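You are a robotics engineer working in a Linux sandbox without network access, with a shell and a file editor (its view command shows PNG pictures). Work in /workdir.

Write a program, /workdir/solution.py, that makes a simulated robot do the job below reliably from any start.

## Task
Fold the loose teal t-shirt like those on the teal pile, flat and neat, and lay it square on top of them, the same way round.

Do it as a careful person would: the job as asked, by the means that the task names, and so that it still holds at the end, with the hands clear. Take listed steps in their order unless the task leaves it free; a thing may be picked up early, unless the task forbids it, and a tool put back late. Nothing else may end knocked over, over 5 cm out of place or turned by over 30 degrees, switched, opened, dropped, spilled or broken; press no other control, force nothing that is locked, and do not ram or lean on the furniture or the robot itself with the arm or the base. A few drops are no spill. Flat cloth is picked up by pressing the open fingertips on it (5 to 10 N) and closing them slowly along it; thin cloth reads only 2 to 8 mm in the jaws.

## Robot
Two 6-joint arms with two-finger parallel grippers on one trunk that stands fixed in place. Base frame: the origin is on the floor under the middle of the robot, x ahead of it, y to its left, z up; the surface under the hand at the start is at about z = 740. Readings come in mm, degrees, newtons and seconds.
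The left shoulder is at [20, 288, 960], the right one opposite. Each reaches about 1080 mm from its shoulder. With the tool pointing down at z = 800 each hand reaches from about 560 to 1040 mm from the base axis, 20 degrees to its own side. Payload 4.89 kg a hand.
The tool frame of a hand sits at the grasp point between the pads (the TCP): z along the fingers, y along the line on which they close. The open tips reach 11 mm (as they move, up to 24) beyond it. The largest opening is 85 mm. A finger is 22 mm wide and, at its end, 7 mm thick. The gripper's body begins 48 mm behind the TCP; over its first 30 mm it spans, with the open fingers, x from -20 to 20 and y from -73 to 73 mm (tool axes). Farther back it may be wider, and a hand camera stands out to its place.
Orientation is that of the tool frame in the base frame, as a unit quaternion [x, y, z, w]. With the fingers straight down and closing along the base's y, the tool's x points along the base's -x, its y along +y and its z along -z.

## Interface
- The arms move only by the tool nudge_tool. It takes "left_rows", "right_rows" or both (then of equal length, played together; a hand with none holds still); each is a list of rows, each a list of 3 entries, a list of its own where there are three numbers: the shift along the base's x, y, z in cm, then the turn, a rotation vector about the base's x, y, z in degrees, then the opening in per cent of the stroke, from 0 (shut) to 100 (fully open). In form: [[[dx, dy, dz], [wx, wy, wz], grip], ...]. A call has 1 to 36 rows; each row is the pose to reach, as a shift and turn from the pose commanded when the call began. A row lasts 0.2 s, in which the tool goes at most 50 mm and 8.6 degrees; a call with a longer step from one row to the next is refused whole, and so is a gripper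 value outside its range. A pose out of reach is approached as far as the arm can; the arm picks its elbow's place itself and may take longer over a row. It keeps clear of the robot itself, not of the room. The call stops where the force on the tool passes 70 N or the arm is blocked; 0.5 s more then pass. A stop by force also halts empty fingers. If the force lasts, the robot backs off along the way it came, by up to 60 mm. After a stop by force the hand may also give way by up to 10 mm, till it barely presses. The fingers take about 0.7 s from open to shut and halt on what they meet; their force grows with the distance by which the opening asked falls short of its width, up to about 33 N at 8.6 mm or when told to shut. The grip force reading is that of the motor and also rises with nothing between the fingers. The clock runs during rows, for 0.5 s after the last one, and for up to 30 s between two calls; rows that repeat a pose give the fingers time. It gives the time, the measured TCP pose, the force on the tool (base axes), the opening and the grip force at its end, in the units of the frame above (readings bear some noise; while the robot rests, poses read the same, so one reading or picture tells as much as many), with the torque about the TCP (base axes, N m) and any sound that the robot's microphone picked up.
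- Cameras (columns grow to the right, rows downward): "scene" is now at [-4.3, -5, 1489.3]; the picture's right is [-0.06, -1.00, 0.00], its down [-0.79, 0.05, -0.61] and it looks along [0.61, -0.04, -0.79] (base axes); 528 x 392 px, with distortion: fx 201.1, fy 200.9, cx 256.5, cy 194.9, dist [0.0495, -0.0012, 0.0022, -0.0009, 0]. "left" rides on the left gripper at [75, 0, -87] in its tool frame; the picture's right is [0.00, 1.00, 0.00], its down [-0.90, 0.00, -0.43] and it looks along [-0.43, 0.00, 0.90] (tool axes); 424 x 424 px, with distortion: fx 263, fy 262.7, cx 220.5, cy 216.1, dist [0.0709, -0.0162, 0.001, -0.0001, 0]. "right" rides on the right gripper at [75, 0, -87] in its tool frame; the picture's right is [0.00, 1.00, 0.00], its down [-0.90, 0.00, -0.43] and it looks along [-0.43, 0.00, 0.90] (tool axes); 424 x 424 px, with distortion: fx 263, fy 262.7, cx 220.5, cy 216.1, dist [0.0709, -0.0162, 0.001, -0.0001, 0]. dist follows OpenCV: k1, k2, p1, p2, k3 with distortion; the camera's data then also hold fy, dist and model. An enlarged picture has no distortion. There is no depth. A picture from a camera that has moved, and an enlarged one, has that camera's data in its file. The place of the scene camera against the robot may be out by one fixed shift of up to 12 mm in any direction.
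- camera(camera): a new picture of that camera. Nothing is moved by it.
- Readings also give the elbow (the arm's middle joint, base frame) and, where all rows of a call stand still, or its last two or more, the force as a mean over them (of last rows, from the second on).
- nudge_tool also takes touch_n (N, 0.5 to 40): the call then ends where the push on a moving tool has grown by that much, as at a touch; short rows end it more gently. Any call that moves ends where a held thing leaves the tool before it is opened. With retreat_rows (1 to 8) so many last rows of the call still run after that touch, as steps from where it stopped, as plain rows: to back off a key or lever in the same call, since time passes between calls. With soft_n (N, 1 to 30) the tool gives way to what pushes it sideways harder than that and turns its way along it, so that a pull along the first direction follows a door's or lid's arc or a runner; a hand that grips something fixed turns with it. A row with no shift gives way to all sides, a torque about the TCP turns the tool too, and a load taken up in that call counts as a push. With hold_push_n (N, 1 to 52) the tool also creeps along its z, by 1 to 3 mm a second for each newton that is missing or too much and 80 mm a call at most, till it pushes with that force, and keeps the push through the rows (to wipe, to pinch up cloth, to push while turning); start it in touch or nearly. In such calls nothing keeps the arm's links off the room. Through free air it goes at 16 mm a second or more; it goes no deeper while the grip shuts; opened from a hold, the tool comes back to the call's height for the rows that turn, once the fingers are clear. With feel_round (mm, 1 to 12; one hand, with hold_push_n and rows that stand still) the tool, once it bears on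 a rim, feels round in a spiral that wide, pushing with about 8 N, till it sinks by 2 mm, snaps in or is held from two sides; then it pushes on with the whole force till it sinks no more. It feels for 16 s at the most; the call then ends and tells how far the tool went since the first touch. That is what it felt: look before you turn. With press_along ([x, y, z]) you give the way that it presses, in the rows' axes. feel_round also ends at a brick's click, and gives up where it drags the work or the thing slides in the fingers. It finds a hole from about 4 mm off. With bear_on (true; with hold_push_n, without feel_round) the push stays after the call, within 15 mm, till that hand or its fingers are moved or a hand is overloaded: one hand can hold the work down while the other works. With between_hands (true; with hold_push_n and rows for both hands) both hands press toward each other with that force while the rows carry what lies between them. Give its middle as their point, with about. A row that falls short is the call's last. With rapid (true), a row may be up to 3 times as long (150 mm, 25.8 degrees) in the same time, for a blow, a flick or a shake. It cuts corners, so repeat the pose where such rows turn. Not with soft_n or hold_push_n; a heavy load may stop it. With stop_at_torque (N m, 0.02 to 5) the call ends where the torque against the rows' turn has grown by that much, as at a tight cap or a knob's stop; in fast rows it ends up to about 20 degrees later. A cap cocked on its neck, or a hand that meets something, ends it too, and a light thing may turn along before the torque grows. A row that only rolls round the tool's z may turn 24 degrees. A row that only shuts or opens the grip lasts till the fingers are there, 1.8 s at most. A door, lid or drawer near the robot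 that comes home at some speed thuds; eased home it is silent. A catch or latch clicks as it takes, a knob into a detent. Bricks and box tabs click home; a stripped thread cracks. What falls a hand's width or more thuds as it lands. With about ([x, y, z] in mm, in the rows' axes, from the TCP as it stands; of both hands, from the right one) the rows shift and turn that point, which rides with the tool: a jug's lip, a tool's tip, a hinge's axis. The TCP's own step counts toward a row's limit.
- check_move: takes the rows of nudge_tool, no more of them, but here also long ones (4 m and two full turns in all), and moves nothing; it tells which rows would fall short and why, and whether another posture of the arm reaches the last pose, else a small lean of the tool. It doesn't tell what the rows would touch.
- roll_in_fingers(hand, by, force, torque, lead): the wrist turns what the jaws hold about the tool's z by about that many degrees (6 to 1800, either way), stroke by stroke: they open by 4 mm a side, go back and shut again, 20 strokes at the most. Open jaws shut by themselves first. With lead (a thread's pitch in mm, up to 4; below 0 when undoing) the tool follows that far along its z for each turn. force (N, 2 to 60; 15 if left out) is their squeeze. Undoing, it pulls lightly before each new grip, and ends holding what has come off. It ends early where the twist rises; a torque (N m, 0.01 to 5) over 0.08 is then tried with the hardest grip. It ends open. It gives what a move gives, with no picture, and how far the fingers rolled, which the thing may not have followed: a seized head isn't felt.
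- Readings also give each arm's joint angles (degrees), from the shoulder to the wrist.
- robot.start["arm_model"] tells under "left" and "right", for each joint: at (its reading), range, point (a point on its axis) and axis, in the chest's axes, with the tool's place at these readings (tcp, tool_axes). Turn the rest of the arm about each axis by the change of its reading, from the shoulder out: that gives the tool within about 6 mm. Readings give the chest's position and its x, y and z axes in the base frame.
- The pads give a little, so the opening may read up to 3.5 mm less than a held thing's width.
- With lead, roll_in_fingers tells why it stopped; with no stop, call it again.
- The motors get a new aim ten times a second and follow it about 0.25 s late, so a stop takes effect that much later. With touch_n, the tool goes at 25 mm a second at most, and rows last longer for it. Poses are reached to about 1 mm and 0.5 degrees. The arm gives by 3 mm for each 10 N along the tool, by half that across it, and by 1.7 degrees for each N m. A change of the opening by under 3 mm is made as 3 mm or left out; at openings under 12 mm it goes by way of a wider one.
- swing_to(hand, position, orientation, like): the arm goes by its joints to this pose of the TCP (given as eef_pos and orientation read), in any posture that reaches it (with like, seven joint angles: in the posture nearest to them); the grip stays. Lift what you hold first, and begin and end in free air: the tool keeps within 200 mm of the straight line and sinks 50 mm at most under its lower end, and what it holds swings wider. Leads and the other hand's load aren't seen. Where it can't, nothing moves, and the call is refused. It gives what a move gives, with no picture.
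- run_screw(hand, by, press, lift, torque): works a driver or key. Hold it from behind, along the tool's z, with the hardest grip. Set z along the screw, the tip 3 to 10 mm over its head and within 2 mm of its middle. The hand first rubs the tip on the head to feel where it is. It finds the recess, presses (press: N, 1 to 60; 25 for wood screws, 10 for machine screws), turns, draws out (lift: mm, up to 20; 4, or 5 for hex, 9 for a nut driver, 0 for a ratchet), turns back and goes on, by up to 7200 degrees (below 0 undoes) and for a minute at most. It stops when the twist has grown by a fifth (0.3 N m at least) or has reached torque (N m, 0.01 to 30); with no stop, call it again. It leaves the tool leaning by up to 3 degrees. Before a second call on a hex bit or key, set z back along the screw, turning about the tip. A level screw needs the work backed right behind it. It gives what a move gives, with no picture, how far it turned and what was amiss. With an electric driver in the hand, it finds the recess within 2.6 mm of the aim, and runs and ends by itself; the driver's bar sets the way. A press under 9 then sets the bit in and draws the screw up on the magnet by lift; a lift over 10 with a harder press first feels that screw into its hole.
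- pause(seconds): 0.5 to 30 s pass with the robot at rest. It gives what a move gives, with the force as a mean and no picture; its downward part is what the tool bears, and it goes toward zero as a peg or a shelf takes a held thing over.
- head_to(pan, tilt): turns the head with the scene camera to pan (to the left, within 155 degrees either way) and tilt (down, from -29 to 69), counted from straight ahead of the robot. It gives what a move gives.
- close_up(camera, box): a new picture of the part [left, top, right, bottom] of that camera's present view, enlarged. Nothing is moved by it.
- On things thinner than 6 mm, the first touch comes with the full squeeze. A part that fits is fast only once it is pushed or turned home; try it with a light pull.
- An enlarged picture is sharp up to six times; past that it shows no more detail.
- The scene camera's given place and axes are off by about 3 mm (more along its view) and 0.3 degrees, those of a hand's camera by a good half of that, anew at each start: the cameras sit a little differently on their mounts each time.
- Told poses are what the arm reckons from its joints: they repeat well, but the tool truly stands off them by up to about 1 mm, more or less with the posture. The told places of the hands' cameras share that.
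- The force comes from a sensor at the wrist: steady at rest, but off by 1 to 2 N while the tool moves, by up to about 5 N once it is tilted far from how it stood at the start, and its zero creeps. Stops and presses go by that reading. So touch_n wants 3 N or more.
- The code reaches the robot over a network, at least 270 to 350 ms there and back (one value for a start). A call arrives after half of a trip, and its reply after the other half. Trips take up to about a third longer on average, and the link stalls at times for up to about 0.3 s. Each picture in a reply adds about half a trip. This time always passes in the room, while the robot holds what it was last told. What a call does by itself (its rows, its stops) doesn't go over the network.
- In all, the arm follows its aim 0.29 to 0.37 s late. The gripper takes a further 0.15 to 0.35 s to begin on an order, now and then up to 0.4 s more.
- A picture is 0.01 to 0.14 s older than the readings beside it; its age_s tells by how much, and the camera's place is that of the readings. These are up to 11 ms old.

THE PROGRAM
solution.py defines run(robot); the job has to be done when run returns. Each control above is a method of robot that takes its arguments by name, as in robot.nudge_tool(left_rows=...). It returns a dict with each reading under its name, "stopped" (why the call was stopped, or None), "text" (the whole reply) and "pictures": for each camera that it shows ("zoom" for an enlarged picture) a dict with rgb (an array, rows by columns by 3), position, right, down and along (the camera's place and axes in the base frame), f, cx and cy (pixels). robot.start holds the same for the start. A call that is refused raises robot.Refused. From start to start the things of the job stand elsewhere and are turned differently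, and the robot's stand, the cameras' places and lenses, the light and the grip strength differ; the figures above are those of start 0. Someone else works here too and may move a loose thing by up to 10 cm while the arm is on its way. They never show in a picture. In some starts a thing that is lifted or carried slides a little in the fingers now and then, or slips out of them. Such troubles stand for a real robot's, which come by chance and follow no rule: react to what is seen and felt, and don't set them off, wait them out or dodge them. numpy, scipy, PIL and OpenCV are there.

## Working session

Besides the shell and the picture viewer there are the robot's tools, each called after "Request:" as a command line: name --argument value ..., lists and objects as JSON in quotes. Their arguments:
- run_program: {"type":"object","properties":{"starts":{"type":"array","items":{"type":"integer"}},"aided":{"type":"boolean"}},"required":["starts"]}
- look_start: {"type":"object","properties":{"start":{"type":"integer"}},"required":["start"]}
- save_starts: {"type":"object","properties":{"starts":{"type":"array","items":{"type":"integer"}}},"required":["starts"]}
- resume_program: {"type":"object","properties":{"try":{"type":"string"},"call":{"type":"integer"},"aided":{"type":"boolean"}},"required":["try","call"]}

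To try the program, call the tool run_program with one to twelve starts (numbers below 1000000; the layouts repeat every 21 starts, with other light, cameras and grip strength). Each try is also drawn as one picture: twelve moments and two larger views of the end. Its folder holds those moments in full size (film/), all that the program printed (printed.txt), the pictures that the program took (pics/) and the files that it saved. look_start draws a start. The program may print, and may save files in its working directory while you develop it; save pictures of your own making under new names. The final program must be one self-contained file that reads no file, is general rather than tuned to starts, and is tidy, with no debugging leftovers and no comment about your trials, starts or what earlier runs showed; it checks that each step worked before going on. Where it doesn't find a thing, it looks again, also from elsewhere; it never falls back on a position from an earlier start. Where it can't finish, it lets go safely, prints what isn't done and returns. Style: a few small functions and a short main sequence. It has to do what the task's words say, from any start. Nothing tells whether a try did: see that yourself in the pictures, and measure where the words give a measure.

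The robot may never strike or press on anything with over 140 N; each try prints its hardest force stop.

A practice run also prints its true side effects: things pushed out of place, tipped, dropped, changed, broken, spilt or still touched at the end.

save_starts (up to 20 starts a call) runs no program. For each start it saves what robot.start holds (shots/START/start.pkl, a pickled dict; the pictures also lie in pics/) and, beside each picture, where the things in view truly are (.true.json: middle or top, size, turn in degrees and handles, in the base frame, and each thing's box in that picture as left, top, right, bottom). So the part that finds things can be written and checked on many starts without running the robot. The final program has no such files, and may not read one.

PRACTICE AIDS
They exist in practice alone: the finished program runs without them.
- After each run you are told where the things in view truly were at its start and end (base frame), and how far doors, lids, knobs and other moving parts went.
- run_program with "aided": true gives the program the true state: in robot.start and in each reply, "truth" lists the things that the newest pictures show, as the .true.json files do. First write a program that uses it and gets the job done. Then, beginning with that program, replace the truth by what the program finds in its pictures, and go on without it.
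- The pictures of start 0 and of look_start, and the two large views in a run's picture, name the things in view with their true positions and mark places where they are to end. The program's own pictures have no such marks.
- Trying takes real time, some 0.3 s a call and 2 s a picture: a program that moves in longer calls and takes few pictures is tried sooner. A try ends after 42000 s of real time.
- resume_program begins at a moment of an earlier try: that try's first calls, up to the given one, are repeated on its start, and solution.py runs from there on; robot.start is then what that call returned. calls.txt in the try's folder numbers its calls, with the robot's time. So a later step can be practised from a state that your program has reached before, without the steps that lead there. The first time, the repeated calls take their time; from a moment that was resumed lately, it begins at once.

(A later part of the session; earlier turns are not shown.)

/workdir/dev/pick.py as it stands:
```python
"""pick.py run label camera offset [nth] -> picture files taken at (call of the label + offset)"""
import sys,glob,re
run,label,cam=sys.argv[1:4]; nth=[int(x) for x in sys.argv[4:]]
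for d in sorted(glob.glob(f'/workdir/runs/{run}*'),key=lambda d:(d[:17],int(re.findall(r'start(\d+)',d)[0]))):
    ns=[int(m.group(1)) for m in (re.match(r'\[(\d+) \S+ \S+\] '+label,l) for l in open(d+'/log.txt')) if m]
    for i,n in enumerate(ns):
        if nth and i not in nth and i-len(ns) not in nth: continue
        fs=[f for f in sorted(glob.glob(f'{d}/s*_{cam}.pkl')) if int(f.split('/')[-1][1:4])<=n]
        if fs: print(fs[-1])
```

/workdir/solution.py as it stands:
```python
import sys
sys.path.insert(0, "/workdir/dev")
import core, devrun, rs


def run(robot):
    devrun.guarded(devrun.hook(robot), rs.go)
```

```bash
cd /workdir/dev; sed -n 860,1290p core.py
```

```text
def take_hem(rig, hem_hand, frame):
    """Move the hand from the hem corner to the line on which that side is to be folded; tell whether it holds there."""
    far = -SIDE[hem_hand]
    crease = np.interp(OUTLINE[:, 0], *np.c_[SHOULDER_HOLD, CORNER_HOLD]) + 6
    outline = np.c_[OUTLINE[:, 0], far * np.minimum(OUTLINE[:, 1], crease)]
    first = [let_go(rig, [hem_hand])]
    for attempt in range(3):
        plan = shirt_plan(rig, look(rig, {hem_hand: frame.world([LENGTH - 200, -50 * far])}, first=first), 5)
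        frame, first = plan.fit(outline, frame), []
        misfit = plan.misfit(frame.world(outline), 20)
        trace("spread", frame, misfit, plan=plan, outline=frame.world(outline), truth=True)
        if misfit > 400:
            break
        across = far * HEM_HOLD[1]
        place = frame.world([ends_of_line(plan, frame, across)[1] - 19 - 4 * attempt, across])
        trace("hem", frame.local(place), [sides_at(plan, frame, a).round() for a in (400, 500, 600, 660)])
        if pinch(rig, plan_pinch(rig, {hem_hand: place}, yaw=frame.angle, opening=48)):
            return True
    return False


def lay_out(rig, hem_hand):
    """Lay the shirt, held at both ends of a fold line, toward the robot with that side folded on top; gives its frame."""
    side, front = SIDE[hem_hand], front_line(rig.table)
    span = np.linalg.norm(grip_point(rig.poses["left"]) - grip_point(rig.poses["right"]))
    hands_at = partial(side_poses, rig, hem_hand, span + 12)
    hang_by_side(rig, hands_at(min(front + HANG - 12, 1020, rig.table.far - 50), HANG))
    rig.move(raised(rig.poses, -25), hands_at(front + 20, 45, 25), hands_at(front, 34, 25), speed=200)
    frame = Frame(np.array([front + FOLD - 25, free_middle(rig) - side * LENGTH / 2]), side * (90 - bearing(HEM_HOLD - SHOULDER_HOLD)))
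    trace("laid", frame, span, rig=rig, truth=True)
    return frame


# ---------------------------------------------------------------- folding

def look_at_shirt(rig, frame):
    """Let the shirt go and look at both its ends."""
    ends = sorted((frame.world([along, 0]) + [25, 0] for along in (140, LENGTH - 140)), key=lambda p: -p[1])
    return shirt_plan(rig, look(rig, dict(zip(SIDE, ends)), first=[let_go(rig, SIDE)]), 5)


def pinch_places(rig, places, least=1.0, **wishes):
    """Pinch a place with each hand, pressing harder if they catch too little; tell whether both hold cloth."""
    poses = plan_pinch(rig, places, **wishes)
    return pinch(rig, poses, least=least) or pinch(rig, poses, press=10)


def ends_of_line(plan, frame, across):
    """Where the cloth begins and ends along a line of a frame."""
    along, aside = frame.local(plan.places(plan.cloth)).T
    along = along[abs(aside - across) < 6]
    if not len(along):
        raise Trouble("the shirt does not lie as expected")
    return np.array([along.min(), along.max()])


def sides_at(plan, frame, along):
    """Where the cloth begins and ends across a frame."""
    return ends_of_line(plan, Frame(frame.origin, frame.angle + 90), -along)


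def by_side(places):
    """Two places, each given to the hand on its side."""
    return dict(zip(SIDE, sorted(places, key=lambda place: -place[1])))


def lay_again(rig, plan, frame):
    """Lift the shirt by both ends of its far fold line and lay it out on its other face; gives its frame."""
    far = np.sign(frame.axes[1, 0])
    top, bottom = far * SHOULDER_HOLD[1], far * HEM_HOLD[1]
    points = (ends_of_line(plan, frame, top)[0] + 15, top), (ends_of_line(plan, frame, bottom)[1] - 19, bottom)
    if pinch_places(rig, by_side(frame.world(points)), yaw=frame.angle, opening=48):
        return lay_out(rig, "left" if far < 0 else "right")
    return frame


def turn_over(rig, line, arch, short, drop, height, drag=0):
    """Carry the pinched cloth over a fold line, whose frame points to the hands; on a slip, lay it back and tell so.

    The hands rise by a share (arch) of their distance from the line, stop short of their mirror image and drop to a
    height over the table. With a drag, the whole shirt is first pulled that far toward the hands.
    """
    starts, pulled, peaks, ends = dict(rig.poses), {}, {}, {}
    pull = pose(drag * unit(line.angle), 0)
    grips = {hand: line.local(grip_point(start)[:2]) for hand, start in starts.items()}
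    landings = {hand: line.world([short + drag - out, across]) for hand, (out, across) in grips.items()}
    for hand in sorted(SIDE, key=lambda h: -np.linalg.norm(landings[h] - shoulder(h)[:2])):
        start, out = starts[hand] + pull, grips[hand][0]
        wanted = pose(landings[hand], TABLE_Z + height, 30 * unit(line.angle), start[5])
        ends[hand] = rig.fitted(hand, wanted, ends.get(OTHER[hand]), GRIP_DEPTH)
        pulled[hand] = start - 0.2 * pull
        peaks[hand] = start + (ends[hand] - start) * out / (2 * out - short) + pose((0, 0), arch * out)
    try:
        rig.move(raised(starts, 12), raised(pulled, 20 + drag / 2), peaks, raised(ends, drop), ends, speed=170)
    except Slip:
        rig.holding.clear()
        halfway = {hand: (starts[hand] + rig.poses[hand]) / 2 for hand in SIDE}
        rig.move(raised(halfway, np.linalg.norm((halfway["left"] - starts["left"])[:2]) / 2), raised(starts, 6), speed=170)
        return False
    trace("flap", shoot=["scene"], rig=rig, truth=True)
    return True


def half_width(along):
    """How far the side folds lie from the middle line: less at the shoulders, which spread when the shirt is carried."""
    return FOLD + 0.022 * (along - CROSS_FOLD)


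def fit_sides(plan, frame, both):
    """The frame of a shirt that has its near side, or both sides, folded in, and the area (cm2) amiss."""
    far, fold = np.sign(frame.axes[1, 0]), half_width(OUTLINE[:, 0])
    outline = np.c_[OUTLINE[:, 0], far * np.clip(OUTLINE[:, 1], -fold, fold if both else None)]
    edge = plan.edge()
    frame = plan.fit(outline, frame, edge=edge if both else edge[far * frame.local(edge)[:, 1] > -90])
    misfit = plan.misfit(frame.world(outline), 20)
    trace("both sides" if both else "one side", frame, misfit, plan=plan, outline=frame.world(outline), truth=True)
    return frame, misfit


def fold_far_side(rig, plan, frame):
    """Fold the far side in, making up for most of what the near fold is off."""
    far = np.sign(frame.axes[1, 0])
    edge = frame.local(plan.edge()) * [1, far]
    cuff, corner = edge[(edge @ unit(92)).argmax()], edge[(edge @ unit(45)).argmax()]
    places = by_side(frame.world(np.array([cuff + [0, -24], corner + [-14, -16]]) * [1, far]))
    alongs = np.linspace(100, LENGTH - 60, 8)
    lacking = half_width(alongs) + [(far * sides_at(plan, frame, along)).min() for along in alongs]
    slope, across = np.polyfit(alongs, half_width(alongs) + np.clip(0.8 * lacking, -12, 12) + 2, 1)
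    trace("near edge", lacking.round(), across, np.degrees(slope))
    line = Frame(frame.world([0, far * across]), frame.angle + far * (90 + np.degrees(slope)))
    if pinch_places(rig, places, yaw=frame.angle, opening=40, slack=90):
        turn_over(rig, line, arch=0.55, short=14, drop=15, height=25)


def fold_in_half(rig, plan, frame):
    """Carry the strip's right end over to the left; gives the fold's frame, pointing to the open end, or None."""
    # The bend takes up some of the upper half, so that half is made the longer for it.
    collar_right = frame.axes[0, 1] > 0
    line = Frame(frame.world([CROSS_FOLD + (22 if collar_right else -22), 0]), frame.angle + 180 * collar_right)
    trace("strip", np.array([sides_at(plan, frame, a) for a in range(80, 700, 100)]).T.round().tolist())
    end = np.mean([ends_of_line(plan, line, across)[1] for across in (-105, 105)]) - 22
    corners = line.world([[end, across] for across in sides_at(plan, line, end - 30) + [30, -30]])
    places = min((dict(zip(SIDE, order)) for order in (corners, corners[::-1])),
                 key=lambda places: max(np.linalg.norm(p - way * line.axes[0] - shoulder(hand)[:2])
                                        for hand, p in places.items() for way in (0, 2 * end - 100)))
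    drag = max(0, line.origin[1] + end - min(rig.table.left + 50, 550))
    trace("half", line, end, drag)
    if (pinch_places(rig, places, 2.5, yaw=line.angle + 90, opening=54, surface=TABLE_Z + 4, slack=90, toe=-6 * line.axes[0])
            and turn_over(rig, line, arch=0.8, short=75, drop=30, height=32, drag=drag)):
        return Frame(line.world([drag, 0]), line.angle + 180)
    return None


def fold_up(rig, frame):
    """Look at the laid-out shirt and make the fold that is due, till it is a packet.

    Gives the last fold's frame and the bearing in which the print will face when the packet hangs by that fold.
    """
    for _ in range(7):
        plan = look_at_shirt(rig, frame)
        strip, amiss = fit_sides(plan, frame, both=True)
        if amiss < 35:
            frame, fold = strip, fold_in_half(rig, plan, strip)
            if fold:
                return fold, wrap(frame.angle)
            continue
        frame, amiss = fit_sides(plan, frame, both=False)
        face_up = area((plan.spots("orange", 0.42) | plan.spots("cream")) & plan.cloth) > 4
        if amiss > (120 if face_up else 50):
            break
        if face_up:
            frame = lay_again(rig, plan, frame)
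        else:
            fold_far_side(rig, plan, frame)
    raise Trouble("the shirt would not lie flat")


# ---------------------------------------------------------------- stacking

def look_at_pile(rig, first):
    """Look for the pile near where it should be and note its place; tell whether it was seen."""
    for shift in ([-20, 0], [-80, 50], [40, 50]):
        rig.move(*first, {**parked("left"), "right": viewpoint("right", rig.pile.origin + shift)})
        seen, first = find_pile(Plan([rig.picture("right")], rig.table, PILE_Z), rig.pile), []
        if seen:
            rig.pile = seen
            return True
    return False


def push_path(table, pile, axis, shift):
    """The right hand's poses for sliding the pile along one of its axes with the open fingers, or None."""
    way = pile.angle + 90 * axis + 180 * (shift < 0)
    face, travel = pile.origin - unit(way) * PILE_SIZE[axis] / 2, abs(shift)
    for gap, tilt, yaw in product((34, 18), range(8, -41, -4), sorted((wrap(way), wrap(way + 180)), key=abs)):
        size = 11 * abs(unit(tilt)).sum()
        stops = (-gap, 120), (-gap, 50), (-gap, 5), (travel, 5), (travel - 30, 5), (travel - 30, 120)
        path = np.array([pose(face + unit(way) * (along - size), TABLE_Z + size + height, tilt * unit(way), yaw, STROKE)
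                         for along, height in stops])
        if allowed("right", path, table).all():
            return [{"right": p} for p in path]
    return None


def slide_pile(rig, goal, axes):
    """Slide the pile to a goal, along one of its axes at a time, looking at it after each push."""
    for axis in axes + axes:
        pile = Frame(rig.pile.origin, goal.angle)
        shift = pile.local(goal.origin)[axis]
        path = abs(shift) > 20 and push_path(rig.table, pile, axis, shift)
        if path:
            trace("push", axis, shift)
            rig.move({**path[0], **parked("left")}, path[1])
            rig.feel(path[2], 12)
            beside = rig.poses["right"][2] < path[2]["right"][2] + 12
            if beside:
                rig.move(path[3], speed=110)
                rig.pile = pile.moved(shift * np.eye(2)[axis])
            look_at_pile(rig, path[4:] if beside else path[:1])
    if distance(rig.pile, goal) > 35:
        raise Trouble("the pile could not be slid into place")


def fold_holds(rig, frame, z, span=HOLD_SPAN, tilts=None, twists=None):
    """Poses that hold the fold with its middle at a frame's origin and the print facing along the frame."""
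    poses = {}
    for hand, side in SIDE.items():
        xy = frame.world([0, side * span / 2])
        heading = bearing(xy - shoulder(hand)[:2]) + 12 * side
        yaw = np.clip(frame.angle + (twists[hand] if twists else -90 * side), heading - 160, heading + 160)
        lean = -side * (tilts[hand] if tilts else 0) * frame.axes[1]
        poses[hand] = rig.fitted(hand, pose(xy, z, lean, yaw), poses.get(OTHER[hand]), GRIP_DEPTH)
    return poses


def laying_frames(pile, offset=(0, 0), swing=0):
    """Where the fold is held as the collar touches the pile, and where it is let go."""
    return pile.moved([190, swing - offset[1] / 2 - 7]), pile.moved([HOLD_DEPTH - 163 - min(offset[0], 10) / 2, 0])


def can_lay(rig, pile):
    try:
        for frame, z in zip(laying_frames(pile), (CARRY_Z, RELEASE_Z)):
            fold_holds(rig, frame, z)
    except Trouble:
        return False
    return True


def working_place(rig, fold):
    """The nearest place at which both hands reach the whole pile and from which it can be slid back.

    The pile may overhang the table's front edge a little and keeps a gap from the packet; tighter if nothing else is left.
    """
    shifts = sorted(product((0, *range(30, 331, 15)), (0, *range(30, 421, 15))), key=lambda s: sum(s) + 70 * np.count_nonzero(s))
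    for (overhang, gap), (nearer, left) in product(((30, 45), (60, 35), (100, 25)), shifts):
        corner, goal = rig.pile.moved([0, left]), rig.pile.moved([-nearer, left])
        outline = goal.world(FOLDED)
        pushes = [(rig.pile, 1, left), (corner, 0, -nearer), (goal, 0, nearer), (corner, 1, -left)]
        if (outline[:, 0].min() > rig.table.near - overhang and (not left or fold.local(outline)[:, 0].max() < -gap)
                and can_lay(rig, Frame(goal.origin + [15, -20], goal.angle))
                and all(push_path(rig.table, *push) for push in pushes if push[2])):
            return goal
    raise Trouble("the pile is out of both hands' reach")


def bring_pile_near(rig, fold):
    """Let the packet go, note where the pile belongs and, if need be, slide it into both hands' reach."""
    if not look_at_pile(rig, [let_go(rig, SIDE)]):
        raise Trouble("the pile is not in sight")
    rig.home = rig.home or rig.pile
    slide_pile(rig, working_place(rig, fold), (1, 0))


def return_pile(rig):
    if rig.home:
        slide_pile(rig, rig.home, (0, 1))


def look_at_packet(rig, fold):
    """Look at the folded shirt and make sure that it is neat; gives what is seen and the fold's frame."""
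    plan = shirt_plan(rig, look(rig, {"left": fold.world([100, 0])}, 1150, [parked("right")]), 10)
    outline, edge = box(0, 320, 2 * FOLD + 16), plan.edge()
    fold = plan.fit(outline, fold, (60, 40, 25))
    fold = plan.fit(outline, fold, (25, 15, 10, 8), edge[fold.local(edge)[:, 0] < 220])
    trace("packet", fold, plan.misfit(fold.world(outline), 45), plan=plan, outline=fold.world(outline), truth=True)
    if plan.misfit(fold.world(outline), 45) > 40:
        raise Trouble("the shirt did not fold neatly")
    trace("extent", np.array([ends_of_line(plan, fold, a) for a in (-72, 0, 72)]).T.round().tolist(),
          np.array([sides_at(plan, fold, a) for a in (30, 130, 230)]).T.round().tolist())
    return plan, fold


def inward_tilts(poses, frame):
    """How far each tool that holds the fold leans toward its middle."""
    return {hand: -side * poses[hand][3:5] @ frame.axes[1] for hand, side in SIDE.items()}


def take_packet(rig, fold, facing):
    """Pinch the packet's fold, leaning the tools as they will lean over the pile; gives how far its print is off."""
    needed = inward_tilts(fold_holds(rig, laying_frames(rig.pile)[0], CARRY_Z), rig.pile)
    tilts = {hand: np.clip(tilt, 0, 36) for hand, tilt in needed.items()}
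    yaws = {hand: facing - 90 * side for hand, side in SIDE.items()}
    for _ in range(2):
        plan, fold = look_at_packet(rig, fold)
        middle = np.mean([sides_at(plan, fold, along) for along in (40, 80)])
        places = [fold.world([ends_of_line(plan, fold, across)[0] + HOLD_DEPTH, across])
                  for across in (middle - HOLD_SPAN / 2, middle + HOLD_SPAN / 2)]
        places.sort(key=lambda place: -place @ unit(facing + 90))
        if pinch_places(rig, dict(zip(SIDE, places)), 3.0, yaw=yaws, tilt=tilts, opening=2 * HOLD_DEPTH + 24,
                        surface=TABLE_Z + 7, slack=20, flips=(0,), toe=6 * fold.axes[0]):
            due = fold.moved([188, middle])
            seen = print_near(Plan(plan.sights, rig.table, TABLE_Z + 30), due, 45) or due
            trace("print", due.local(seen.origin), wrap(seen.angle - due.angle))
            return due.local(seen.origin)
    raise Trouble("the folded shirt could not be pinched")


def pile_has_moved(rig):
    """Look past the hanging shirt at the pile's print and note it if someone has moved the pile."""
    seen = print_near(Plan([rig.picture("right")], rig.table, PILE_Z), rig.pile, 130)
    trace("over", seen and (rig.pile.local(seen.origin), wrap(seen.angle - rig.pile.angle)), shoot=["scene"], rig=rig, truth=True)
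    if not seen or distance(seen, rig.pile) < 25:
        return False
    rig.home = Frame(rig.home.origin + seen.origin - rig.pile.origin, seen.angle)
    rig.pile = seen
    return True


def lay_on_pile(rig, facing, offset):
    """Lift the shirt by its pinched fold, bring it over the pile's collar end and lay it down toward the robot."""
    points = np.array([grip_point(rig.poses[hand])[:2] for hand in SIDE])
    start, span = Frame(points.mean(0), facing), np.linalg.norm(points[0] - points[1]) + 3
    tilts, twists = inward_tilts(rig.poses, start), {hand: rig.poses[hand][5] - facing for hand in SIDE}

    def between(first, last, share, z):
        frame = Frame(*(a + (b - a) * share for a, b in zip(first, last)))
        return fold_holds(rig, frame, z, span, tilts, twists)

    # Where the left tool has to lean further than it did as it pinched, the hanging shirt swings to the right.
    further = inward_tilts(between(*laying_frames(rig.pile), 0, CARRY_Z), rig.pile)["left"] - tilts["left"]
    swing = 0.6 * np.clip(further, 0, 26)
    trace("swing", further, tilts)
    top, end = laying_frames(rig.pile, offset, swing)
    rig.carried = True
    rig.move(raised(rig.poses, 30), *[between(start, top, share, CARRY_Z) for share in np.linspace(0, 1, 6)], speed=190, rest=3)
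    if pile_has_moved(rig):
        top, end = laying_frames(rig.pile, offset, swing)
        rig.move(between(top, end, 0, CARRY_Z), speed=120, rest=3)
    descent = (0, CARRY_Z - 35), (0.5, (CARRY_Z + RELEASE_Z) / 2 - 12), (1, RELEASE_Z)
    rig.move(*[between(top, end, share, z) for share, z in descent], speed=160)
    trace("down", truth=True)


def check_stack(rig):
    """Let the shirt go and make sure that it lies square on the pile, print up, with nothing sticking out."""
    pile = rig.pile
    sights = look(rig, {"right": pile.origin - [20, 0]}, first=[let_go(rig, SIDE), parked("left")])
    plan = Plan(sights, rig.table, PILE_Z + 12)
    shirt, cloth = print_near(plan, pile, 32), pile.local(plan.places(largest(plan.cloth)))
    trace("stacked", [(pile.local(p.origin), wrap(p.angle - pile.angle)) for p in find_prints(plan)], cloth.min(0), cloth.max(0),
          plan=plan, outline=pile.world(FOLDED), truth=True, shoot=["scene"], rig=rig)
    if not shirt or abs(wrap(shirt.angle - pile.angle)) > 12:
        raise Trouble("the shirt does not lie square on the pile")
    if (abs(cloth) > PILE_SIZE / 2 + 20).any() or (np.ptp(cloth, axis=0) > PILE_SIZE + 25).any():
        raise Trouble("the shirt sticks out over the pile")


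# ---------------------------------------------------------------- the job

def put_down(rig):
    """Lower what the hands hold onto the free part of the table, let it go and draw the hands back."""
    held, rig.holding = rig.holding, set()
    if held:
        x, y = front_line(rig.table) + 250, min(free_middle(rig), rig.table.left - 170)
        over = {hand: pose((x, y + 130 * SIDE[hand] * (len(held) - 1)), 1200) for hand in held}
        with suppress(Trouble, rig.robot.Refused):
            rig.move(lifted(rig, SIDE, 1000), {**parked(*SIDE), **over}, raised(over, -380))
    rig.move(let_go(rig, SIDE, STROKE))
    rig.move(lifted(rig, SIDE, 950), parked(*SIDE))


def open_out(rig):
    """Pick the shirt up and lay it out, going on from one hand whenever the other loses it; gives its frame."""
    pick_up(rig)
    for _ in range(4):
        if len(rig.holding) == 1:
            with suppress(Slip):
                hem_hand, depth = hold_diagonally(rig, *rig.holding)
                if take_shoulder(rig, hem_hand, depth) and take_hem(rig, hem_hand, lay_away(rig, hem_hand)):
                    return lay_out(rig, hem_hand)
    raise Trouble("the shirt could not be spread out")


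def fold_and_stack(rig):
    fold, facing = fold_up(rig, open_out(rig))
    bring_pile_near(rig, fold)
    lay_on_pile(rig, facing, take_packet(rig, fold, facing))
    check_stack(rig)


def succeeds(step, rig):
    try:
        step(rig)
    except (Trouble, rig.robot.Refused) as trouble:
        trace("TROUBLE", trouble)
        print("Trouble:", trouble)
        return False
    return True


def run(robot):
    rig = Rig(robot)
    for _ in range(ATTEMPTS):
        stacked = succeeds(fold_and_stack, rig)
        if not stacked:
            succeeds(put_down, rig)
        returned = succeeds(return_pile, rig)
        if stacked or rig.readings["clock"] > PATIENCE:
            break
    if not stacked:
        print("Not done: the shirt does not lie neatly folded on the pile.")
    if not returned:
        print("Not done: the pile is not back in its place.")
```

```bash
cd /workdir/dev; cat edit.py; cat build.py; cat replay.py; cat m.sh; ls ../runs/015_start298 | head -30; head -5 ../runs/015_start298/calls.txt | cut -c1-400
```

```text
import re
class Src:
    def __init__(s,p='/workdir/dev/core.py'): s.p=p; s.s=open(p).read()
    def func(s,name,new):
        m=re.search(r'^def %s\(.*?(?=^(def |class |# ---|[A-Z_]+ = )|\Z)'%name,s.s,re.S|re.M)
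        s.s=s.s[:m.start()]+(new.strip('\n')+'\n\n\n' if new.strip() else '')+s.s[m.end():]
    def method(s,name,new):
        m=re.search(r'^    def %s\(.*?\n(?=\n    def |\n    @|\n\n\S)'%name,s.s,re.S|re.M)
        s.s=s.s[:m.start()]+new.strip('\n')+'\n'+s.s[m.end():]
    def sub(s,a,b,n=1):
        assert s.s.count(a)==n,(s.s.count(a),a); s.s=s.s.replace(a,b)
    def save(s): open(s.p,'w').write(s.s.rstrip('\n')+'\n')
"""build.py [rec]: core.py without its trace hook -> /workdir/solution.py (rec: with a recorder of the replies appended)"""
import ast,sys,re
src=open('/workdir/dev/core.py').read(); lines=src.split('\n'); drop=set()
for n in ast.walk(ast.parse(src)):
    if isinstance(n,ast.FunctionDef) and n.name=='trace': drop|=set(range(n.lineno-1,n.end_lineno+2))
    if isinstance(n,ast.Expr) and isinstance(n.value,ast.Call) and getattr(n.value.func,'id','')=='trace': drop|=set(range(n.lineno-1,n.end_lineno))
out='\n'.join(l for i,l in enumerate(lines) if i not in drop)
tree=ast.parse(out); assert 'trace' not in out
used={n.id for n in ast.walk(tree) if isinstance(n,ast.Name) and isinstance(n.ctx,ast.Load)}|{n.attr for n in ast.walk(tree) if isinstance(n,ast.Attribute)}
for f in ast.walk(tree):
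    if isinstance(f,ast.FunctionDef):
        st={n.id for n in ast.walk(f) if isinstance(n,ast.Name) and isinstance(n.ctx,ast.Store)}|{a.arg for a in f.args.args}
        ld={n.id for n in ast.walk(f) if isinstance(n,ast.Name) and isinstance(n.ctx,ast.Load)}
        if st-ld-{'_'}: print('unused in',f.name,st-ld-{'_'})
        if f.name not in used and f.name not in('run','__init__'): print('unused function',f.name)
for n in tree.body:
    if isinstance(n,ast.Assign):
        for t in ast.walk(n):
            if isinstance(t,ast.Name) and isinstance(t.ctx,ast.Store) and t.id not in used: print('unused global',t.id)
open('/workdir/dev/final.py','w').write(out)
if 'rec' in sys.argv:
    out+='''

_run = run


def run(robot):
    import pickle
    file = open("replies.pkl", "wb")

    class Recorder:
        start, Refused = robot.start, robot.Refused

        def __getattr__(self, name):
            def call(**arguments):
                try:
                    reply = getattr(robot, name)(**arguments)
                except robot.Refused as refusal:
                    pickle.dump((name, arguments, str(refusal)), file)
                    raise
                pickle.dump((name, arguments, dict(reply)), file)
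                file.flush()
                return reply
            return call

    pickle.dump(dict(robot.start), file)
    _run(Recorder())
    file.close()
'''
open('/workdir/solution.py','w').write(out); print(len(out.split('\n')),'lines, longest',max(map(len,out.split('\n'))))
"""replay.py dirs...: runs core.py over the recorded replies and writes log.txt, v*.png, s*.pkl as the dev wrapper does"""
import sys,pickle,numpy as np,core,devrun
class Replay:
    class Refused(Exception): pass
    def __init__(s,d): s.f=open(d+'/replies.pkl','rb'); s.start=pickle.load(s.f)
    def __getattr__(s,name):
        def call(**k):
            n,a,r=pickle.load(s.f); assert n==name,(n,name)
            if isinstance(r,str): raise s.Refused(r)
            return r
        return call
for d in sys.argv[1:]:
    spy=devrun.hook(Replay(d),out=d); t=core.trace
    core.trace=lambda *w,shoot=(),t=t,**k:t(*w,**k)
    devrun.guarded(spy,core.run)
(python mock.py 0 1 2 3 4 5 6 7 8 9 > /tmp/m1.txt 2>&1 &  python mock.py 10 11 12 13 14 15 16 17 18 19 > /tmp/m2.txt 2>&1; wait); cat /tmp/m1.txt /tmp/m2.txt
calls.txt
film
film.png
log.txt
pics
printed.txt
replies.pkl
s002_left.pkl
s003_right.pkl
s006_left.pkl
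s010_scene.pkl
s011_right.pkl
s013_right.pkl
s018_scene.pkl
s022_right.pkl
s029_left.pkl
s036_left.pkl
s037_right.pkl
s043_left.pkl
s044_right.pkl
s050_right.pkl
s052_left.pkl
s056_right.pkl
s061_right.pkl
solution.py
v003_survey.png
v006_tip.png
v022_cuff.png
v029_spread.png
v037_both_sides.png
1 2.1 s nudge_tool
2 2.6 s camera
3 3.2 s camera
4 5.0 s head_to
5 7.8 s nudge_tool
```

```bash
cd /workdir/dev; cat end.py; cat ends.py; cat meas.py; cat t19.py; wc mock.py
```

```text
"""end.py run: the last right-hand picture of each try, in the frame of the pile's true place at the end"""
import sys,glob,json,numpy as np,cv2,geo
from core import *
from ends import ENDS
ims=[]
for d in sorted(glob.glob(f'/workdir/runs/{sys.argv[1]}_start*')):
    n=int(d.split('start')[1]); x,y,t,nx,ny=ENDS[n]; pile=Frame(np.array([x,y],float),t+90)
    f=sorted(glob.glob(d+'/pics/*_right.png'))[-1]; p=json.load(open(f[:-3]+'json')); p['rgb']=cv2.imread(f)[...,::-1].copy()
    cam=np.array(p['position']); poses={'left':pose((440,400),1150,opening=85),'right':pose((-900,-900),100)}
    s=Sight(p,poses); tab=Table(x-300,x+300,y-300,y+300)
    def E(z):
        plan=Plan([s],tab,z); return pile.local(plan.places(largest(plan.cloth)))
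    lo,hi=E(779),E(795); pr=find_prints(Plan([s],tab,797))
    a0,a1,b0,b1=hi[:,0].min(),lo[:,0].max(),lo[:,1].min(),lo[:,1].max()
    print(n,'along %4.0f %4.0f across %4.0f %4.0f size %3.0f x %3.0f'%(a0,a1,b0,b1,a1-a0,b1-b0),'neck',pile.local([nx,ny]).round(),'print',[(pile.local(q.origin).round().tolist(),round(float(wrap(q.angle-pile.angle)),1)) for q in pr],'camera',pile.local(cam[:2]).round())
    A,B=np.meshgrid(np.arange(230,-230,-1.),np.arange(195,-195,-1.),indexing='ij'); P=np.dstack([pile.world(np.dstack([A,B])),0*A+787])
    im=cv2.remap(p['rgb'],*project(p,P),cv2.INTER_CUBIC); g=np.float32(im); im=np.uint8(np.clip((g/np.median(g[100:400,80:300,1]))**.9*135,0,255)); px=lambda a,b:(int(195-b),int(230-a))
    cv2.rectangle(im,px(186,143),px(-186,-143),(255,255,0),1); cv2.circle(im,px(*pile.local([nx,ny])),3,(255,0,255),-1)
    cv2.putText(im,str(n),(3,455),0,.6,(255,0,0),2); ims.append(im)
c=4; ims+=[ims[0]*0]*(-len(ims)%c); geo.save('/tmp/a.png',np.vstack([np.hstack(ims[i:i+c]) for i in range(0,len(ims),c)]))
# start: (pile x, y, turn, neck x, y) truly at the end
ENDS={294:(542,-496,-72,700,-450),295:(646,-602,-98,816,-617),296:(541,-251,-94,703,-286),298:(515,-434,-68,673,-377),300:(424,-448,-83,597,-422),
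301:(515,-425,-99,694,-462),303:(804,-471,-96,975,-472),304:(646,-654,-83,798,-637),306:(535,-456,-88,698,-442),307:(703,-377,-80,863,-352),308:(782,-700,-104,914,-745),311:(526,-758,-77,706,-708)}
"""meas.py run [nth]: stacked shirt in the pile's frame (picture + numbers)"""
import sys,re,glob,pickle,subprocess,numpy as np,cv2,core,geo,devrun
from core import *
run=sys.argv[1]; nth=sys.argv[2:] or ['0']; ims=[]
for f in subprocess.run(['python','pick.py',run,'stacked','right',*nth],capture_output=True,text=True).stdout.split():
    p,poses,tab,truth=pickle.load(open(f,'rb')); d=f.rsplit('/',1)[0]; n=int(f.split('/')[-1][1:4])
    tp=[t for t in truth or [] if 'folded' in t['name'] and t['centre'][2]>760]
    if tp: pile=Frame(np.array(tp[0]['centre'][:2]),tp[0]['yaw']+90)
    else:
        l=[l for l in open(d+'/log.txt') if re.match(r'\[\d+ .*\] pile',l) and int(l[1:].split()[0])<=n][-1]
        m=re.findall(r'Frame\(\[(.*?)\],(.*?)\)',l)[-1]; pile=Frame(np.array(m[0].split(),float),float(m[1]))
    s=Sight(p,poses); plan=Plan([s],tab,783); E=pile.local(plan.places(plan.cloth&plan.inside(pile.world(FOLDED),120)))
    sides=[(round(E[abs(E[:,0]-a)<5,1].min()),round(E[abs(E[:,0]-a)<5,1].max())) for a in (-150,-50,50,110)]
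    pr=find_prints(Plan([s],tab,797))
    print(d[-8:],'along',E[:,0].min().round(),E[:,0].max().round(),'across',E[:,1].min().round(),E[:,1].max().round(),'size',np.ptp(E,axis=0).round(),sides,[(pile.local(q.origin).round().tolist(),round(wrap(q.angle-pile.angle),1)) for q in pr])
    A,B=np.meshgrid(np.arange(230,-230,-1.),np.arange(195,-195,-1.),indexing='ij'); P=np.dstack([pile.world(np.dstack([A,B])),0*A+785])
    im=np.uint8(255*(cv2.remap(p['rgb'],*project(p,P),cv2.INTER_CUBIC)/255)**.7); px=lambda a,b:(int(195-b),int(230-a))
    cv2.rectangle(im,px(175,142),px(-184,-142),(255,255,0),1)
    for t in truth or []:
        if 'loose' in t['name']:
            L=lambda q:np.c_[pile.local(np.array(q)[:,:2]),np.array(q)[:,2]].round().astype(int).tolist()
            print('    corners',L(t['corners']),'own',L(t['own_corners']+[t['neck']]),'top',t['top_z'])
            for c in L(t['own_corners']+[t['neck']]): cv2.circle(im,px(*c[:2]),3,(255,0,255),-1)
            for c in L(t['corners']): cv2.circle(im,px(*c[:2]),3,(0,255,0),-1)
    cv2.putText(im,d[-8:],(3,455),0,.5,(255,0,0)); ims.append(im)
c=4 if len(ims)>10 else 5
ims+=[ims[0]*0]*(-len(ims)%c); geo.save('/tmp/a.png',np.vstack([np.hstack(ims[i:i+c]) for i in range(0,len(ims),c)]))
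import sys,subprocess,pickle,numpy as np
from core import *
out=[]
for run in sys.argv[1:]:
  for label,z in (('stacked',797),):
    for f in subprocess.run(['python','pick.py',run,label,'right','0'],capture_output=True,text=True).stdout.split():
        p,poses,tab,truth=pickle.load(open(f,'rb')); plan=Plan([Sight(p,poses)],tab,z); pr=find_prints(plan)[0]
        o=pr.local(plan.places(ndimage.binary_fill_holes(ndimage.binary_closing(plan.spots("orange",0.27),iterations=3))))
        c=pr.local(plan.places(plan.spots("cream"))); 
        out.append((round(float(o[:,1].std()*12**.5)),f.split('/')[-2],'ptp',np.ptp(o,axis=0).round(),'area',len(o)*6.25//100,'cream',np.ptp(c,axis=0).round(),'h',round(float(o[:,0].std()*12**.5))))
for o in sorted(out,key=lambda o:o[0]): print(*o)
 110  436 8071 mock.py
```

```bash
cd /workdir/dev; cat mock.py; cat devrun.py
```

```text
"""kinematic mock with crude synthetic pictures; the scene is chosen by the calling function"""
import inspect as insp, sys, os, pickle, json, numpy as np, cv2
import core, devrun
from core import *
TAB={0:(185,450),1:(380,270),2:(280,565),3:(290,520),4:(232,462),5:(236,472),6:(195,515),7:(228,420),8:(470,475),9:(485,360),10:(335,305),11:(183,382),12:(232,412),13:(425,522),14:(432,225),15:(230,530),16:(432,503),17:(280,160),18:(230,612),19:(280,573)}
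def pile_of(s):
    if s==14: return Frame(np.array([788.,-701]),-13.5)
    x=[x for x in json.load(open(f'/workdir/shots/{s}/pics/000_scene.true.json'))['things'] if 'folded' in x['name']][0]
    return Frame(np.array(x['centre'][:2]),x['yaw']+90)
def table_of(s): n,l=TAB[s]; return Table(n,n+722,l-1210,l)
def why(h,P,table):
    reached,middles,radii=arm_shape(h,P); x,y,z=np.moveaxis(middles,-1,0); out=[]
    over=(x+radii>table.near)&(radii>22)&(radii<60)
    if not reached.all(): out.append('reach'+str(P[~reached][0].round().astype(int).tolist()))
    g=least_gap(middles[:,:12],radii[:12],middles[:,32:],radii[32:]).min()
    if g<=25: out.append(f'self{g:.0f}')
    if (over&(z-radii<TABLE_Z+18)).any(): out.append('table')
    toy=over&(y+radii>table.left+110)&(z-radii<np.where(x>table.near+380,1060,810))
    if toy.any(): out.append(f'toy y{(y+radii)[toy].max()-table.left:.0f} x{x[toy].max()-table.near:.0f} z{(z-radii)[toy].min():.0f}')
    if (y-radii<table.right+7).any(): out.append(f'wall{(y-radii).min()-table.right:.0f}')
    if (x+radii>table.far-10).any(): out.append(f'far{table.far-(x+radii).max():.0f}')
    if ((np.hypot(x+30,y)<radii+110)|((x-radii<205)&(z-radii<790))).any(): out.append('body')
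    return '('+','.join(out)+')'
class Mock:
    class Refused(Exception): pass
    def __init__(m,s,face):
        m.start=pickle.load(open(f'/workdir/shots/{s}/start.pkl','rb')); m.r={k:v for k,v in m.start.items() if k!='pictures'}
        m.pile=pile_of(s); m.face=face; m.hem=('left','right')[face]; m.r['stopped']=None; m.gap=(999,''); m.table=table_of(s); m.bad=set(); m.strip=m.stacked=False; m.n=0; m.slip=eval(os.environ.get('SLIP','(0,0)')); m.empty=None; m.r['text']='clock'
        t=json.load(open(f'/workdir/shots/{s}/pics/000_scene.true.json'))['things'][0]; m.centre=np.array(t['centre'][:2]); m.h1=np.array(t['own_corners'][0][:2])
        m.heap=np.array(json.load(open(f'/workdir/shots/{s}/pics/000_scene.true.json'))['things'][0]['corners'])[:,:2]
    def head_to(m,**k): m.r['clock']+=2; return dict(m.r)
    def pause(m,seconds): m.r['clock']+=seconds+.8; return dict(m.r)
    def nudge_tool(m,**k):
        for h in SIDE:
            rows=k.get(h+'_rows')
            if not rows: continue
            assert len(rows)<=36
            P=np.array([[0,0,0]]+[r[0] for r in rows])*10; R=Rotation.from_rotvec([[0,0,0]]+[r[1] for r in rows],degrees=True)
            f=3 if k.get('rapid') else 1
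            assert np.linalg.norm(np.diff(P,axis=0),axis=1).max()<=50*f and np.degrees((R[1:]*R[:-1].inv()).magnitude()).max()<=8.6*f,'row too long'
            if k.get('touch_n')==3.5: P*=.5
            m.r[h+'_eef_pos']=list(m.r[h+'_eef_pos']+P[-1]); m.r[h+'_orientation']=list((R[-1]*Rotation.from_quat(m.r[h+'_orientation'])).as_quat())
            m.r[h+'_gripper_width']=round(max(4.2,rows[-1][2]*.85),1); n=len(rows)
        m.r['clock']+=n*.2+.9
        st={f.function:f.frame.f_locals for f in insp.stack(0)}; who=[f for f in st if f not in('nudge_tool','call','play','send','feel','<genexpr>','move','look','pinch','pinch_places','shut','let_go')][0]
        B={h:np.array([r.get(h,st['send']['self'].poses[h]) for r in st['send']['rows']]) for h in SIDE}
        g=least_gap(*arm_shape('left',B['left'])[1:],*arm_shape('right',B['right'])[1:]).min(); m.gap=min(m.gap,(round(g),who))
        for h in SIDE:
            if h+'_rows' in k and not allowed(h,B[h],m.table._replace(far=m.table.far+5,right=m.table.right-5)).all(): m.bad.add(h[0]+':'+who+why(h,B[h],m.table))
        m.strip|=who=='turn_over'
        m.strip&=who!='take_lowest'
        m.stacked=(m.stacked or who=='check_stack') and who!='take_lowest'
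        m.n+=1; m.r['stopped']=None
        if m.n==m.slip[0]:
            if m.slip[1] not in st['send']['self'].holding: raise SystemError('nothing held')
            m.r[m.slip[1]+'_gripper_width']=.3; m.r['stopped']=f'({m.slip[1]} hand): the held thing left the tool'; print('slip in',who,end=' ')
        if who=='slide_pile' and 'move' in st and st['move']['speed']==110:
            L=st['slide_pile']; m.pile=Frame(m.pile.origin+L['shift']*m.pile.axes[L['axis']],m.pile.angle); print('push',L['axis'],round(L['shift']),end=' ')
        return dict(m.r)
    def camera(m,camera):
        m.r['clock']+=.7
        p=dict(m.start['pictures'][camera])
        if camera!='scene':
            R=Rotation.from_quat(m.r[camera+'_orientation']); p['position']=m.r[camera+'_eef_pos']+R.apply([75,0,-87])
            p['right'],p['down'],p['along']=R.apply([[0,1,0],[-.902,0,-.432],[-.432,0,.902]])
        else:
            a=np.radians(36); p['right'],p['down'],p['along']=np.array([[0,-1,0],[-np.sin(a),0,-np.cos(a)],[np.cos(a),0,-np.sin(a)]])
        im=np.zeros_like(p['rgb']); im[:]=(120,88,60)
        def poly(P,z=None,c=(35,75,80)):
            P=np.array(P,float)
            if z is not None: P=np.c_[P,np.full(len(P),z)]
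            P=np.vstack([np.linspace(a,b,30) for a,b in zip(P,np.roll(P,-1,0))]); P=P[(P-p['position'])@p['along']>30]
            if len(P)>2: cv2.fillPoly(im,[np.int32(np.stack(project(p,P),-1))],c)
        def packet(fr,z):
            poly(fr.world(FOLDED),z); poly(fr.world(box(-85,30,185)),z,(220,215,190)); poly(fr.world(box(-50,20,150)),z,(200,100,40))
        packet(m.pile,PILE_Z)
        st={f.function:f.frame.f_locals for f in insp.stack()}
        pos={h:np.array(m.r[h+'_eef_pos']) for h in SIDE}
        if 'take_lowest' in st:
            t=pos[st['take_lowest']['holder']]
            for a in range(0,180,20):
                u=np.r_[unit(a),0]*70; poly([t,t+u-[0,0,600],t-[0,0,700],t-u-[0,0,600]])
        elif 'hem_hand_of' in st:
            a,b=pos[m.hem],pos[OTHER[m.hem]]
            poly([a+(b-a)*f-[0,0,d] for f,d in [(0,0),(.3,190),(.33,400),(.75,320),(.9,190),(1,0)]])
        elif 'take_shoulder' in st:
            L=st['take_shoulder']; sd=L['side']; c=np.array([L['x']-15,L['y']-190*sd]); f=Frame(Frame(c,138*sd).world(-CUFF*[1,-sd]),138*sd); poly(f.world(OUTLINE),744)
        elif 'take_hem' in st:
            L=st['take_hem']; poly(L['frame'].moved([5,4]).world(L['outline']),745)
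        elif 'look_at_shirt' in st and m.strip:
            poly(st['look_at_shirt']['frame'].world(np.clip(OUTLINE,[0,-131],[999,131])),745)
        elif 'look_at_shirt' in st:
            f=st['look_at_shirt']['frame']; far=np.sign(f.axes[1,0])
            poly(f.world(np.c_[OUTLINE[:,0],far*np.maximum(OUTLINE[:,1],-128)]),745)
            if m.face: poly(f.world(box(150,220,150)),745,(200,100,40))
            m.face^=camera=='right'
        elif 'look_at_packet' in st: poly(st['look_at_packet']['fold'].world(box(0,345,270)),750)
        elif 'look_at_pile' in st or 'check_stack' in st or 'pile_has_moved' in st or m.stacked: pass
        else:
            poly(m.centre+np.array([unit(a)*105 for a in range(0,360,20)]),748); u=m.h1-m.centre; poly([m.h1,m.centre+u[::-1]*[.4,-.4],m.centre-u[::-1]*[.4,-.4]],748)
        p['rgb']=im
        return {'pictures':{camera:p}}
    def extra(m,st,poly,packet): return False
if __name__=='__main__':
    for k in ('HOLD_SPAN','HOLD_DEPTH','ARCH'):
        if k in os.environ: setattr(core,k,eval(os.environ[k]))
    for s in (map(int,sys.argv[1:]) if sys.argv[1:] else range(20)):
        for face in eval(os.environ.get('FACES','[0]')):
            os.environ.get('V') and __import__('variants').use(s); out=f'/tmp/mock/{s}_{face}'; os.makedirs(out,exist_ok=True); m=Mock(s,face)
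            spy=devrun.hook(m,out,quiet=True); print(s,face,end=' '); devrun.guarded(spy,core.run); print(round(spy.clock),m.gap,*[b for b in m.bad if '()' not in b])
"""dev hooks around core"""
import os, time, pickle, traceback, numpy as np, cv2
import core
np.set_printoptions(precision=1, suppress=True, linewidth=200, legacy='1.25')
class Spy:
    def __init__(s,robot):
        s._r=robot; s.cap=9999; s.start=robot.start; s.Refused=robot.Refused; s.n=0; s.truth=robot.start.get('truth'); s.clock=robot.start.get('clock',0); s.t0=time.time()
    def __getattr__(s,name):
        f=getattr(s._r,name)
        def call(**k):
            if s.clock>s.cap: raise SystemError('time cap')
            r=f(**k); s.n+=1
            if 'truth' in r: s.truth=r['truth']
            s.clock=r.get('clock',s.clock)
            return r
        return call
def draw(plan,marks=(),outline=None):
    im=sum(cv2.remap(np.float32(s.picture['rgb']),*core.project(s.picture,plan.points),1)*(w==plan.weights.max(0))[...,None] for s,w in zip(plan.sights,plan.weights))
    im=np.uint8(np.clip(im*1.25,0,255)); im[~plan.cloth&~plan.bare]//=2
    im=cv2.resize(im,None,fx=2,fy=2); px=lambda p:np.int32(np.round((np.asarray(p)-plan.corner)[...,::-1]/core.CELL*2+.5))
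    for p in px(plan.edge())[::2]: im[p[1],p[0]]=(0,255,0)
    if outline is not None: cv2.polylines(im,[px(outline)],True,(255,0,0),1)
    for m,c in zip(marks,[(255,255,0),(255,0,255),(255,255,255),(0,255,255)]*3): cv2.circle(im,tuple(px(m)),3,c,-1)
    return im[::-1,::-1,::-1]
def fmt(x):
    if isinstance(x,core.Frame): return f'Frame({np.round(x.origin)},{x.angle:.1f})'
    if isinstance(x,(float,np.floating)): return f'{x:.2f}'
    return str(x)
def hook(robot,out='.',quiet=False):
    spy=Spy(robot); log=open(f'{out}/log.txt','w'); 
    def say(*a): print(f'[{spy.n} {spy.clock:.0f}s {time.time()-spy.t0:.0f}]',*a,file=log,flush=True)
    def trace(*what,rig=None,reply=None,plan=None,marks=(),outline=None,truth=False,shoot=(),keep=None):
        if reply is not None:
            extra=[l for l in reply['text'].split('\n') if not l.startswith(('clock','left_','right_','chest','head','left joints','right joints'))]
            say('  .',*[f"{h[0]}{np.round(rig.poses[h][:6]).astype(int).tolist()} w{rig.width(h)} F{reply[h+'_force']}" for h in core.SIDE],*(['!!']+extra if extra else [])); return
        for c in shoot: rig.picture(c)
        say(*map(fmt,what))
        if plan is not None: cv2.imwrite(f"{out}/v{spy.n:03d}_{what[0].replace(' ','_')}.png",draw(plan,marks,outline))
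        if truth and spy.truth:
            for t in spy.truth:
                if 'loose' in t['name']: say('    T',{k:(np.array(v).astype(int).tolist() if isinstance(v,list) else v) for k,v in t.items() if k not in('name','box')})
        if keep: pickle.dump(keep,open(f'{out}/{what[0]}.pkl','wb'))
    core.trace=trace
    if not hasattr(core.Rig,'_pic'): core.Rig._pic=core.Rig.picture
    def picture(self,camera):
        s=core.Rig._pic(self,camera)
        if not quiet: pickle.dump((s.picture,dict(self.poses),self.table,spy.truth),open(f'{out}/s{spy.n:03d}_{camera}.pkl','wb'))
        return s
    core.Rig.picture=picture
    spy.say=say
    return spy
def start_no():
    import re
    return int(re.findall(r'start(\d+)',os.getcwd())[-1])
def guarded(spy,f):
    try: f(spy); spy.say('END ok')
    except Exception as e:
        spy.say('END',traceback.format_exc()); print('FAILED',repr(e))
```

```bash
cd /workdir/dev; python end.py 015
```

```text
294 along -191  179 across -150  142 size 371 x 292 neck [164.  -5.] print [([-1.0, -11.0], 5.6)] camera [-141.   44.]
295 along -187  194 across -140  145 size 380 x 285 neck [170.   9.] print [([16.0, 5.0], 4.8)] camera [-127.  -25.]
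296 along -191  187 across -151  149 size 378 x 301 neck [164. -24.] print [([8.0, -13.0], -3.7)] camera [-146.  -11.]
298 along -192  184 across -152  165 size 376 x 317 neck [168.  -6.] print [([6.0, -4.0], 1.2)] camera [-138.   55.]
300 along -180  189 across -149  154 size 369 x 304 neck [175.   5.] print [([15.0, 2.0], 6.2)] camera [-73.   2.]
301 along -181  192 across -145  140 size 374 x 285 neck [183.  -9.] print [([26.0, -7.0], 1.2)] camera [-142.  -27.]
303 along -181  194 across -147  150 size 375 x 297 neck [170.  17.] print [([13.0, 5.0], 9.3)] camera [-132.  -20.]
304 along -179  175 across -159  146 size 354 x 305 neck [153.  -2.] print [([4.0, -12.0], 1.2)] camera [-138.   13.]
306 along -179  186 across -150  154 size 365 x 304 neck [163.   8.] print [([5.0, 8.0], 2.5)] camera [-144.    6.]
307 along -189  180 across -140  141 size 369 x 282 neck [162.  -3.] print [([10.0, 2.0], -0.6)] camera [-147.   23.]
308 along -182  185 across -157  145 size 367 x 302 neck [139. -12.] print [([20.0, 7.0], 4.3)] camera [-169.  -30.]
311 along -185  200 across -144  141 size 385 x 285 neck [187.   8.] print [([30.0, -5.0], 6.2)] camera [-135.   29.]
```

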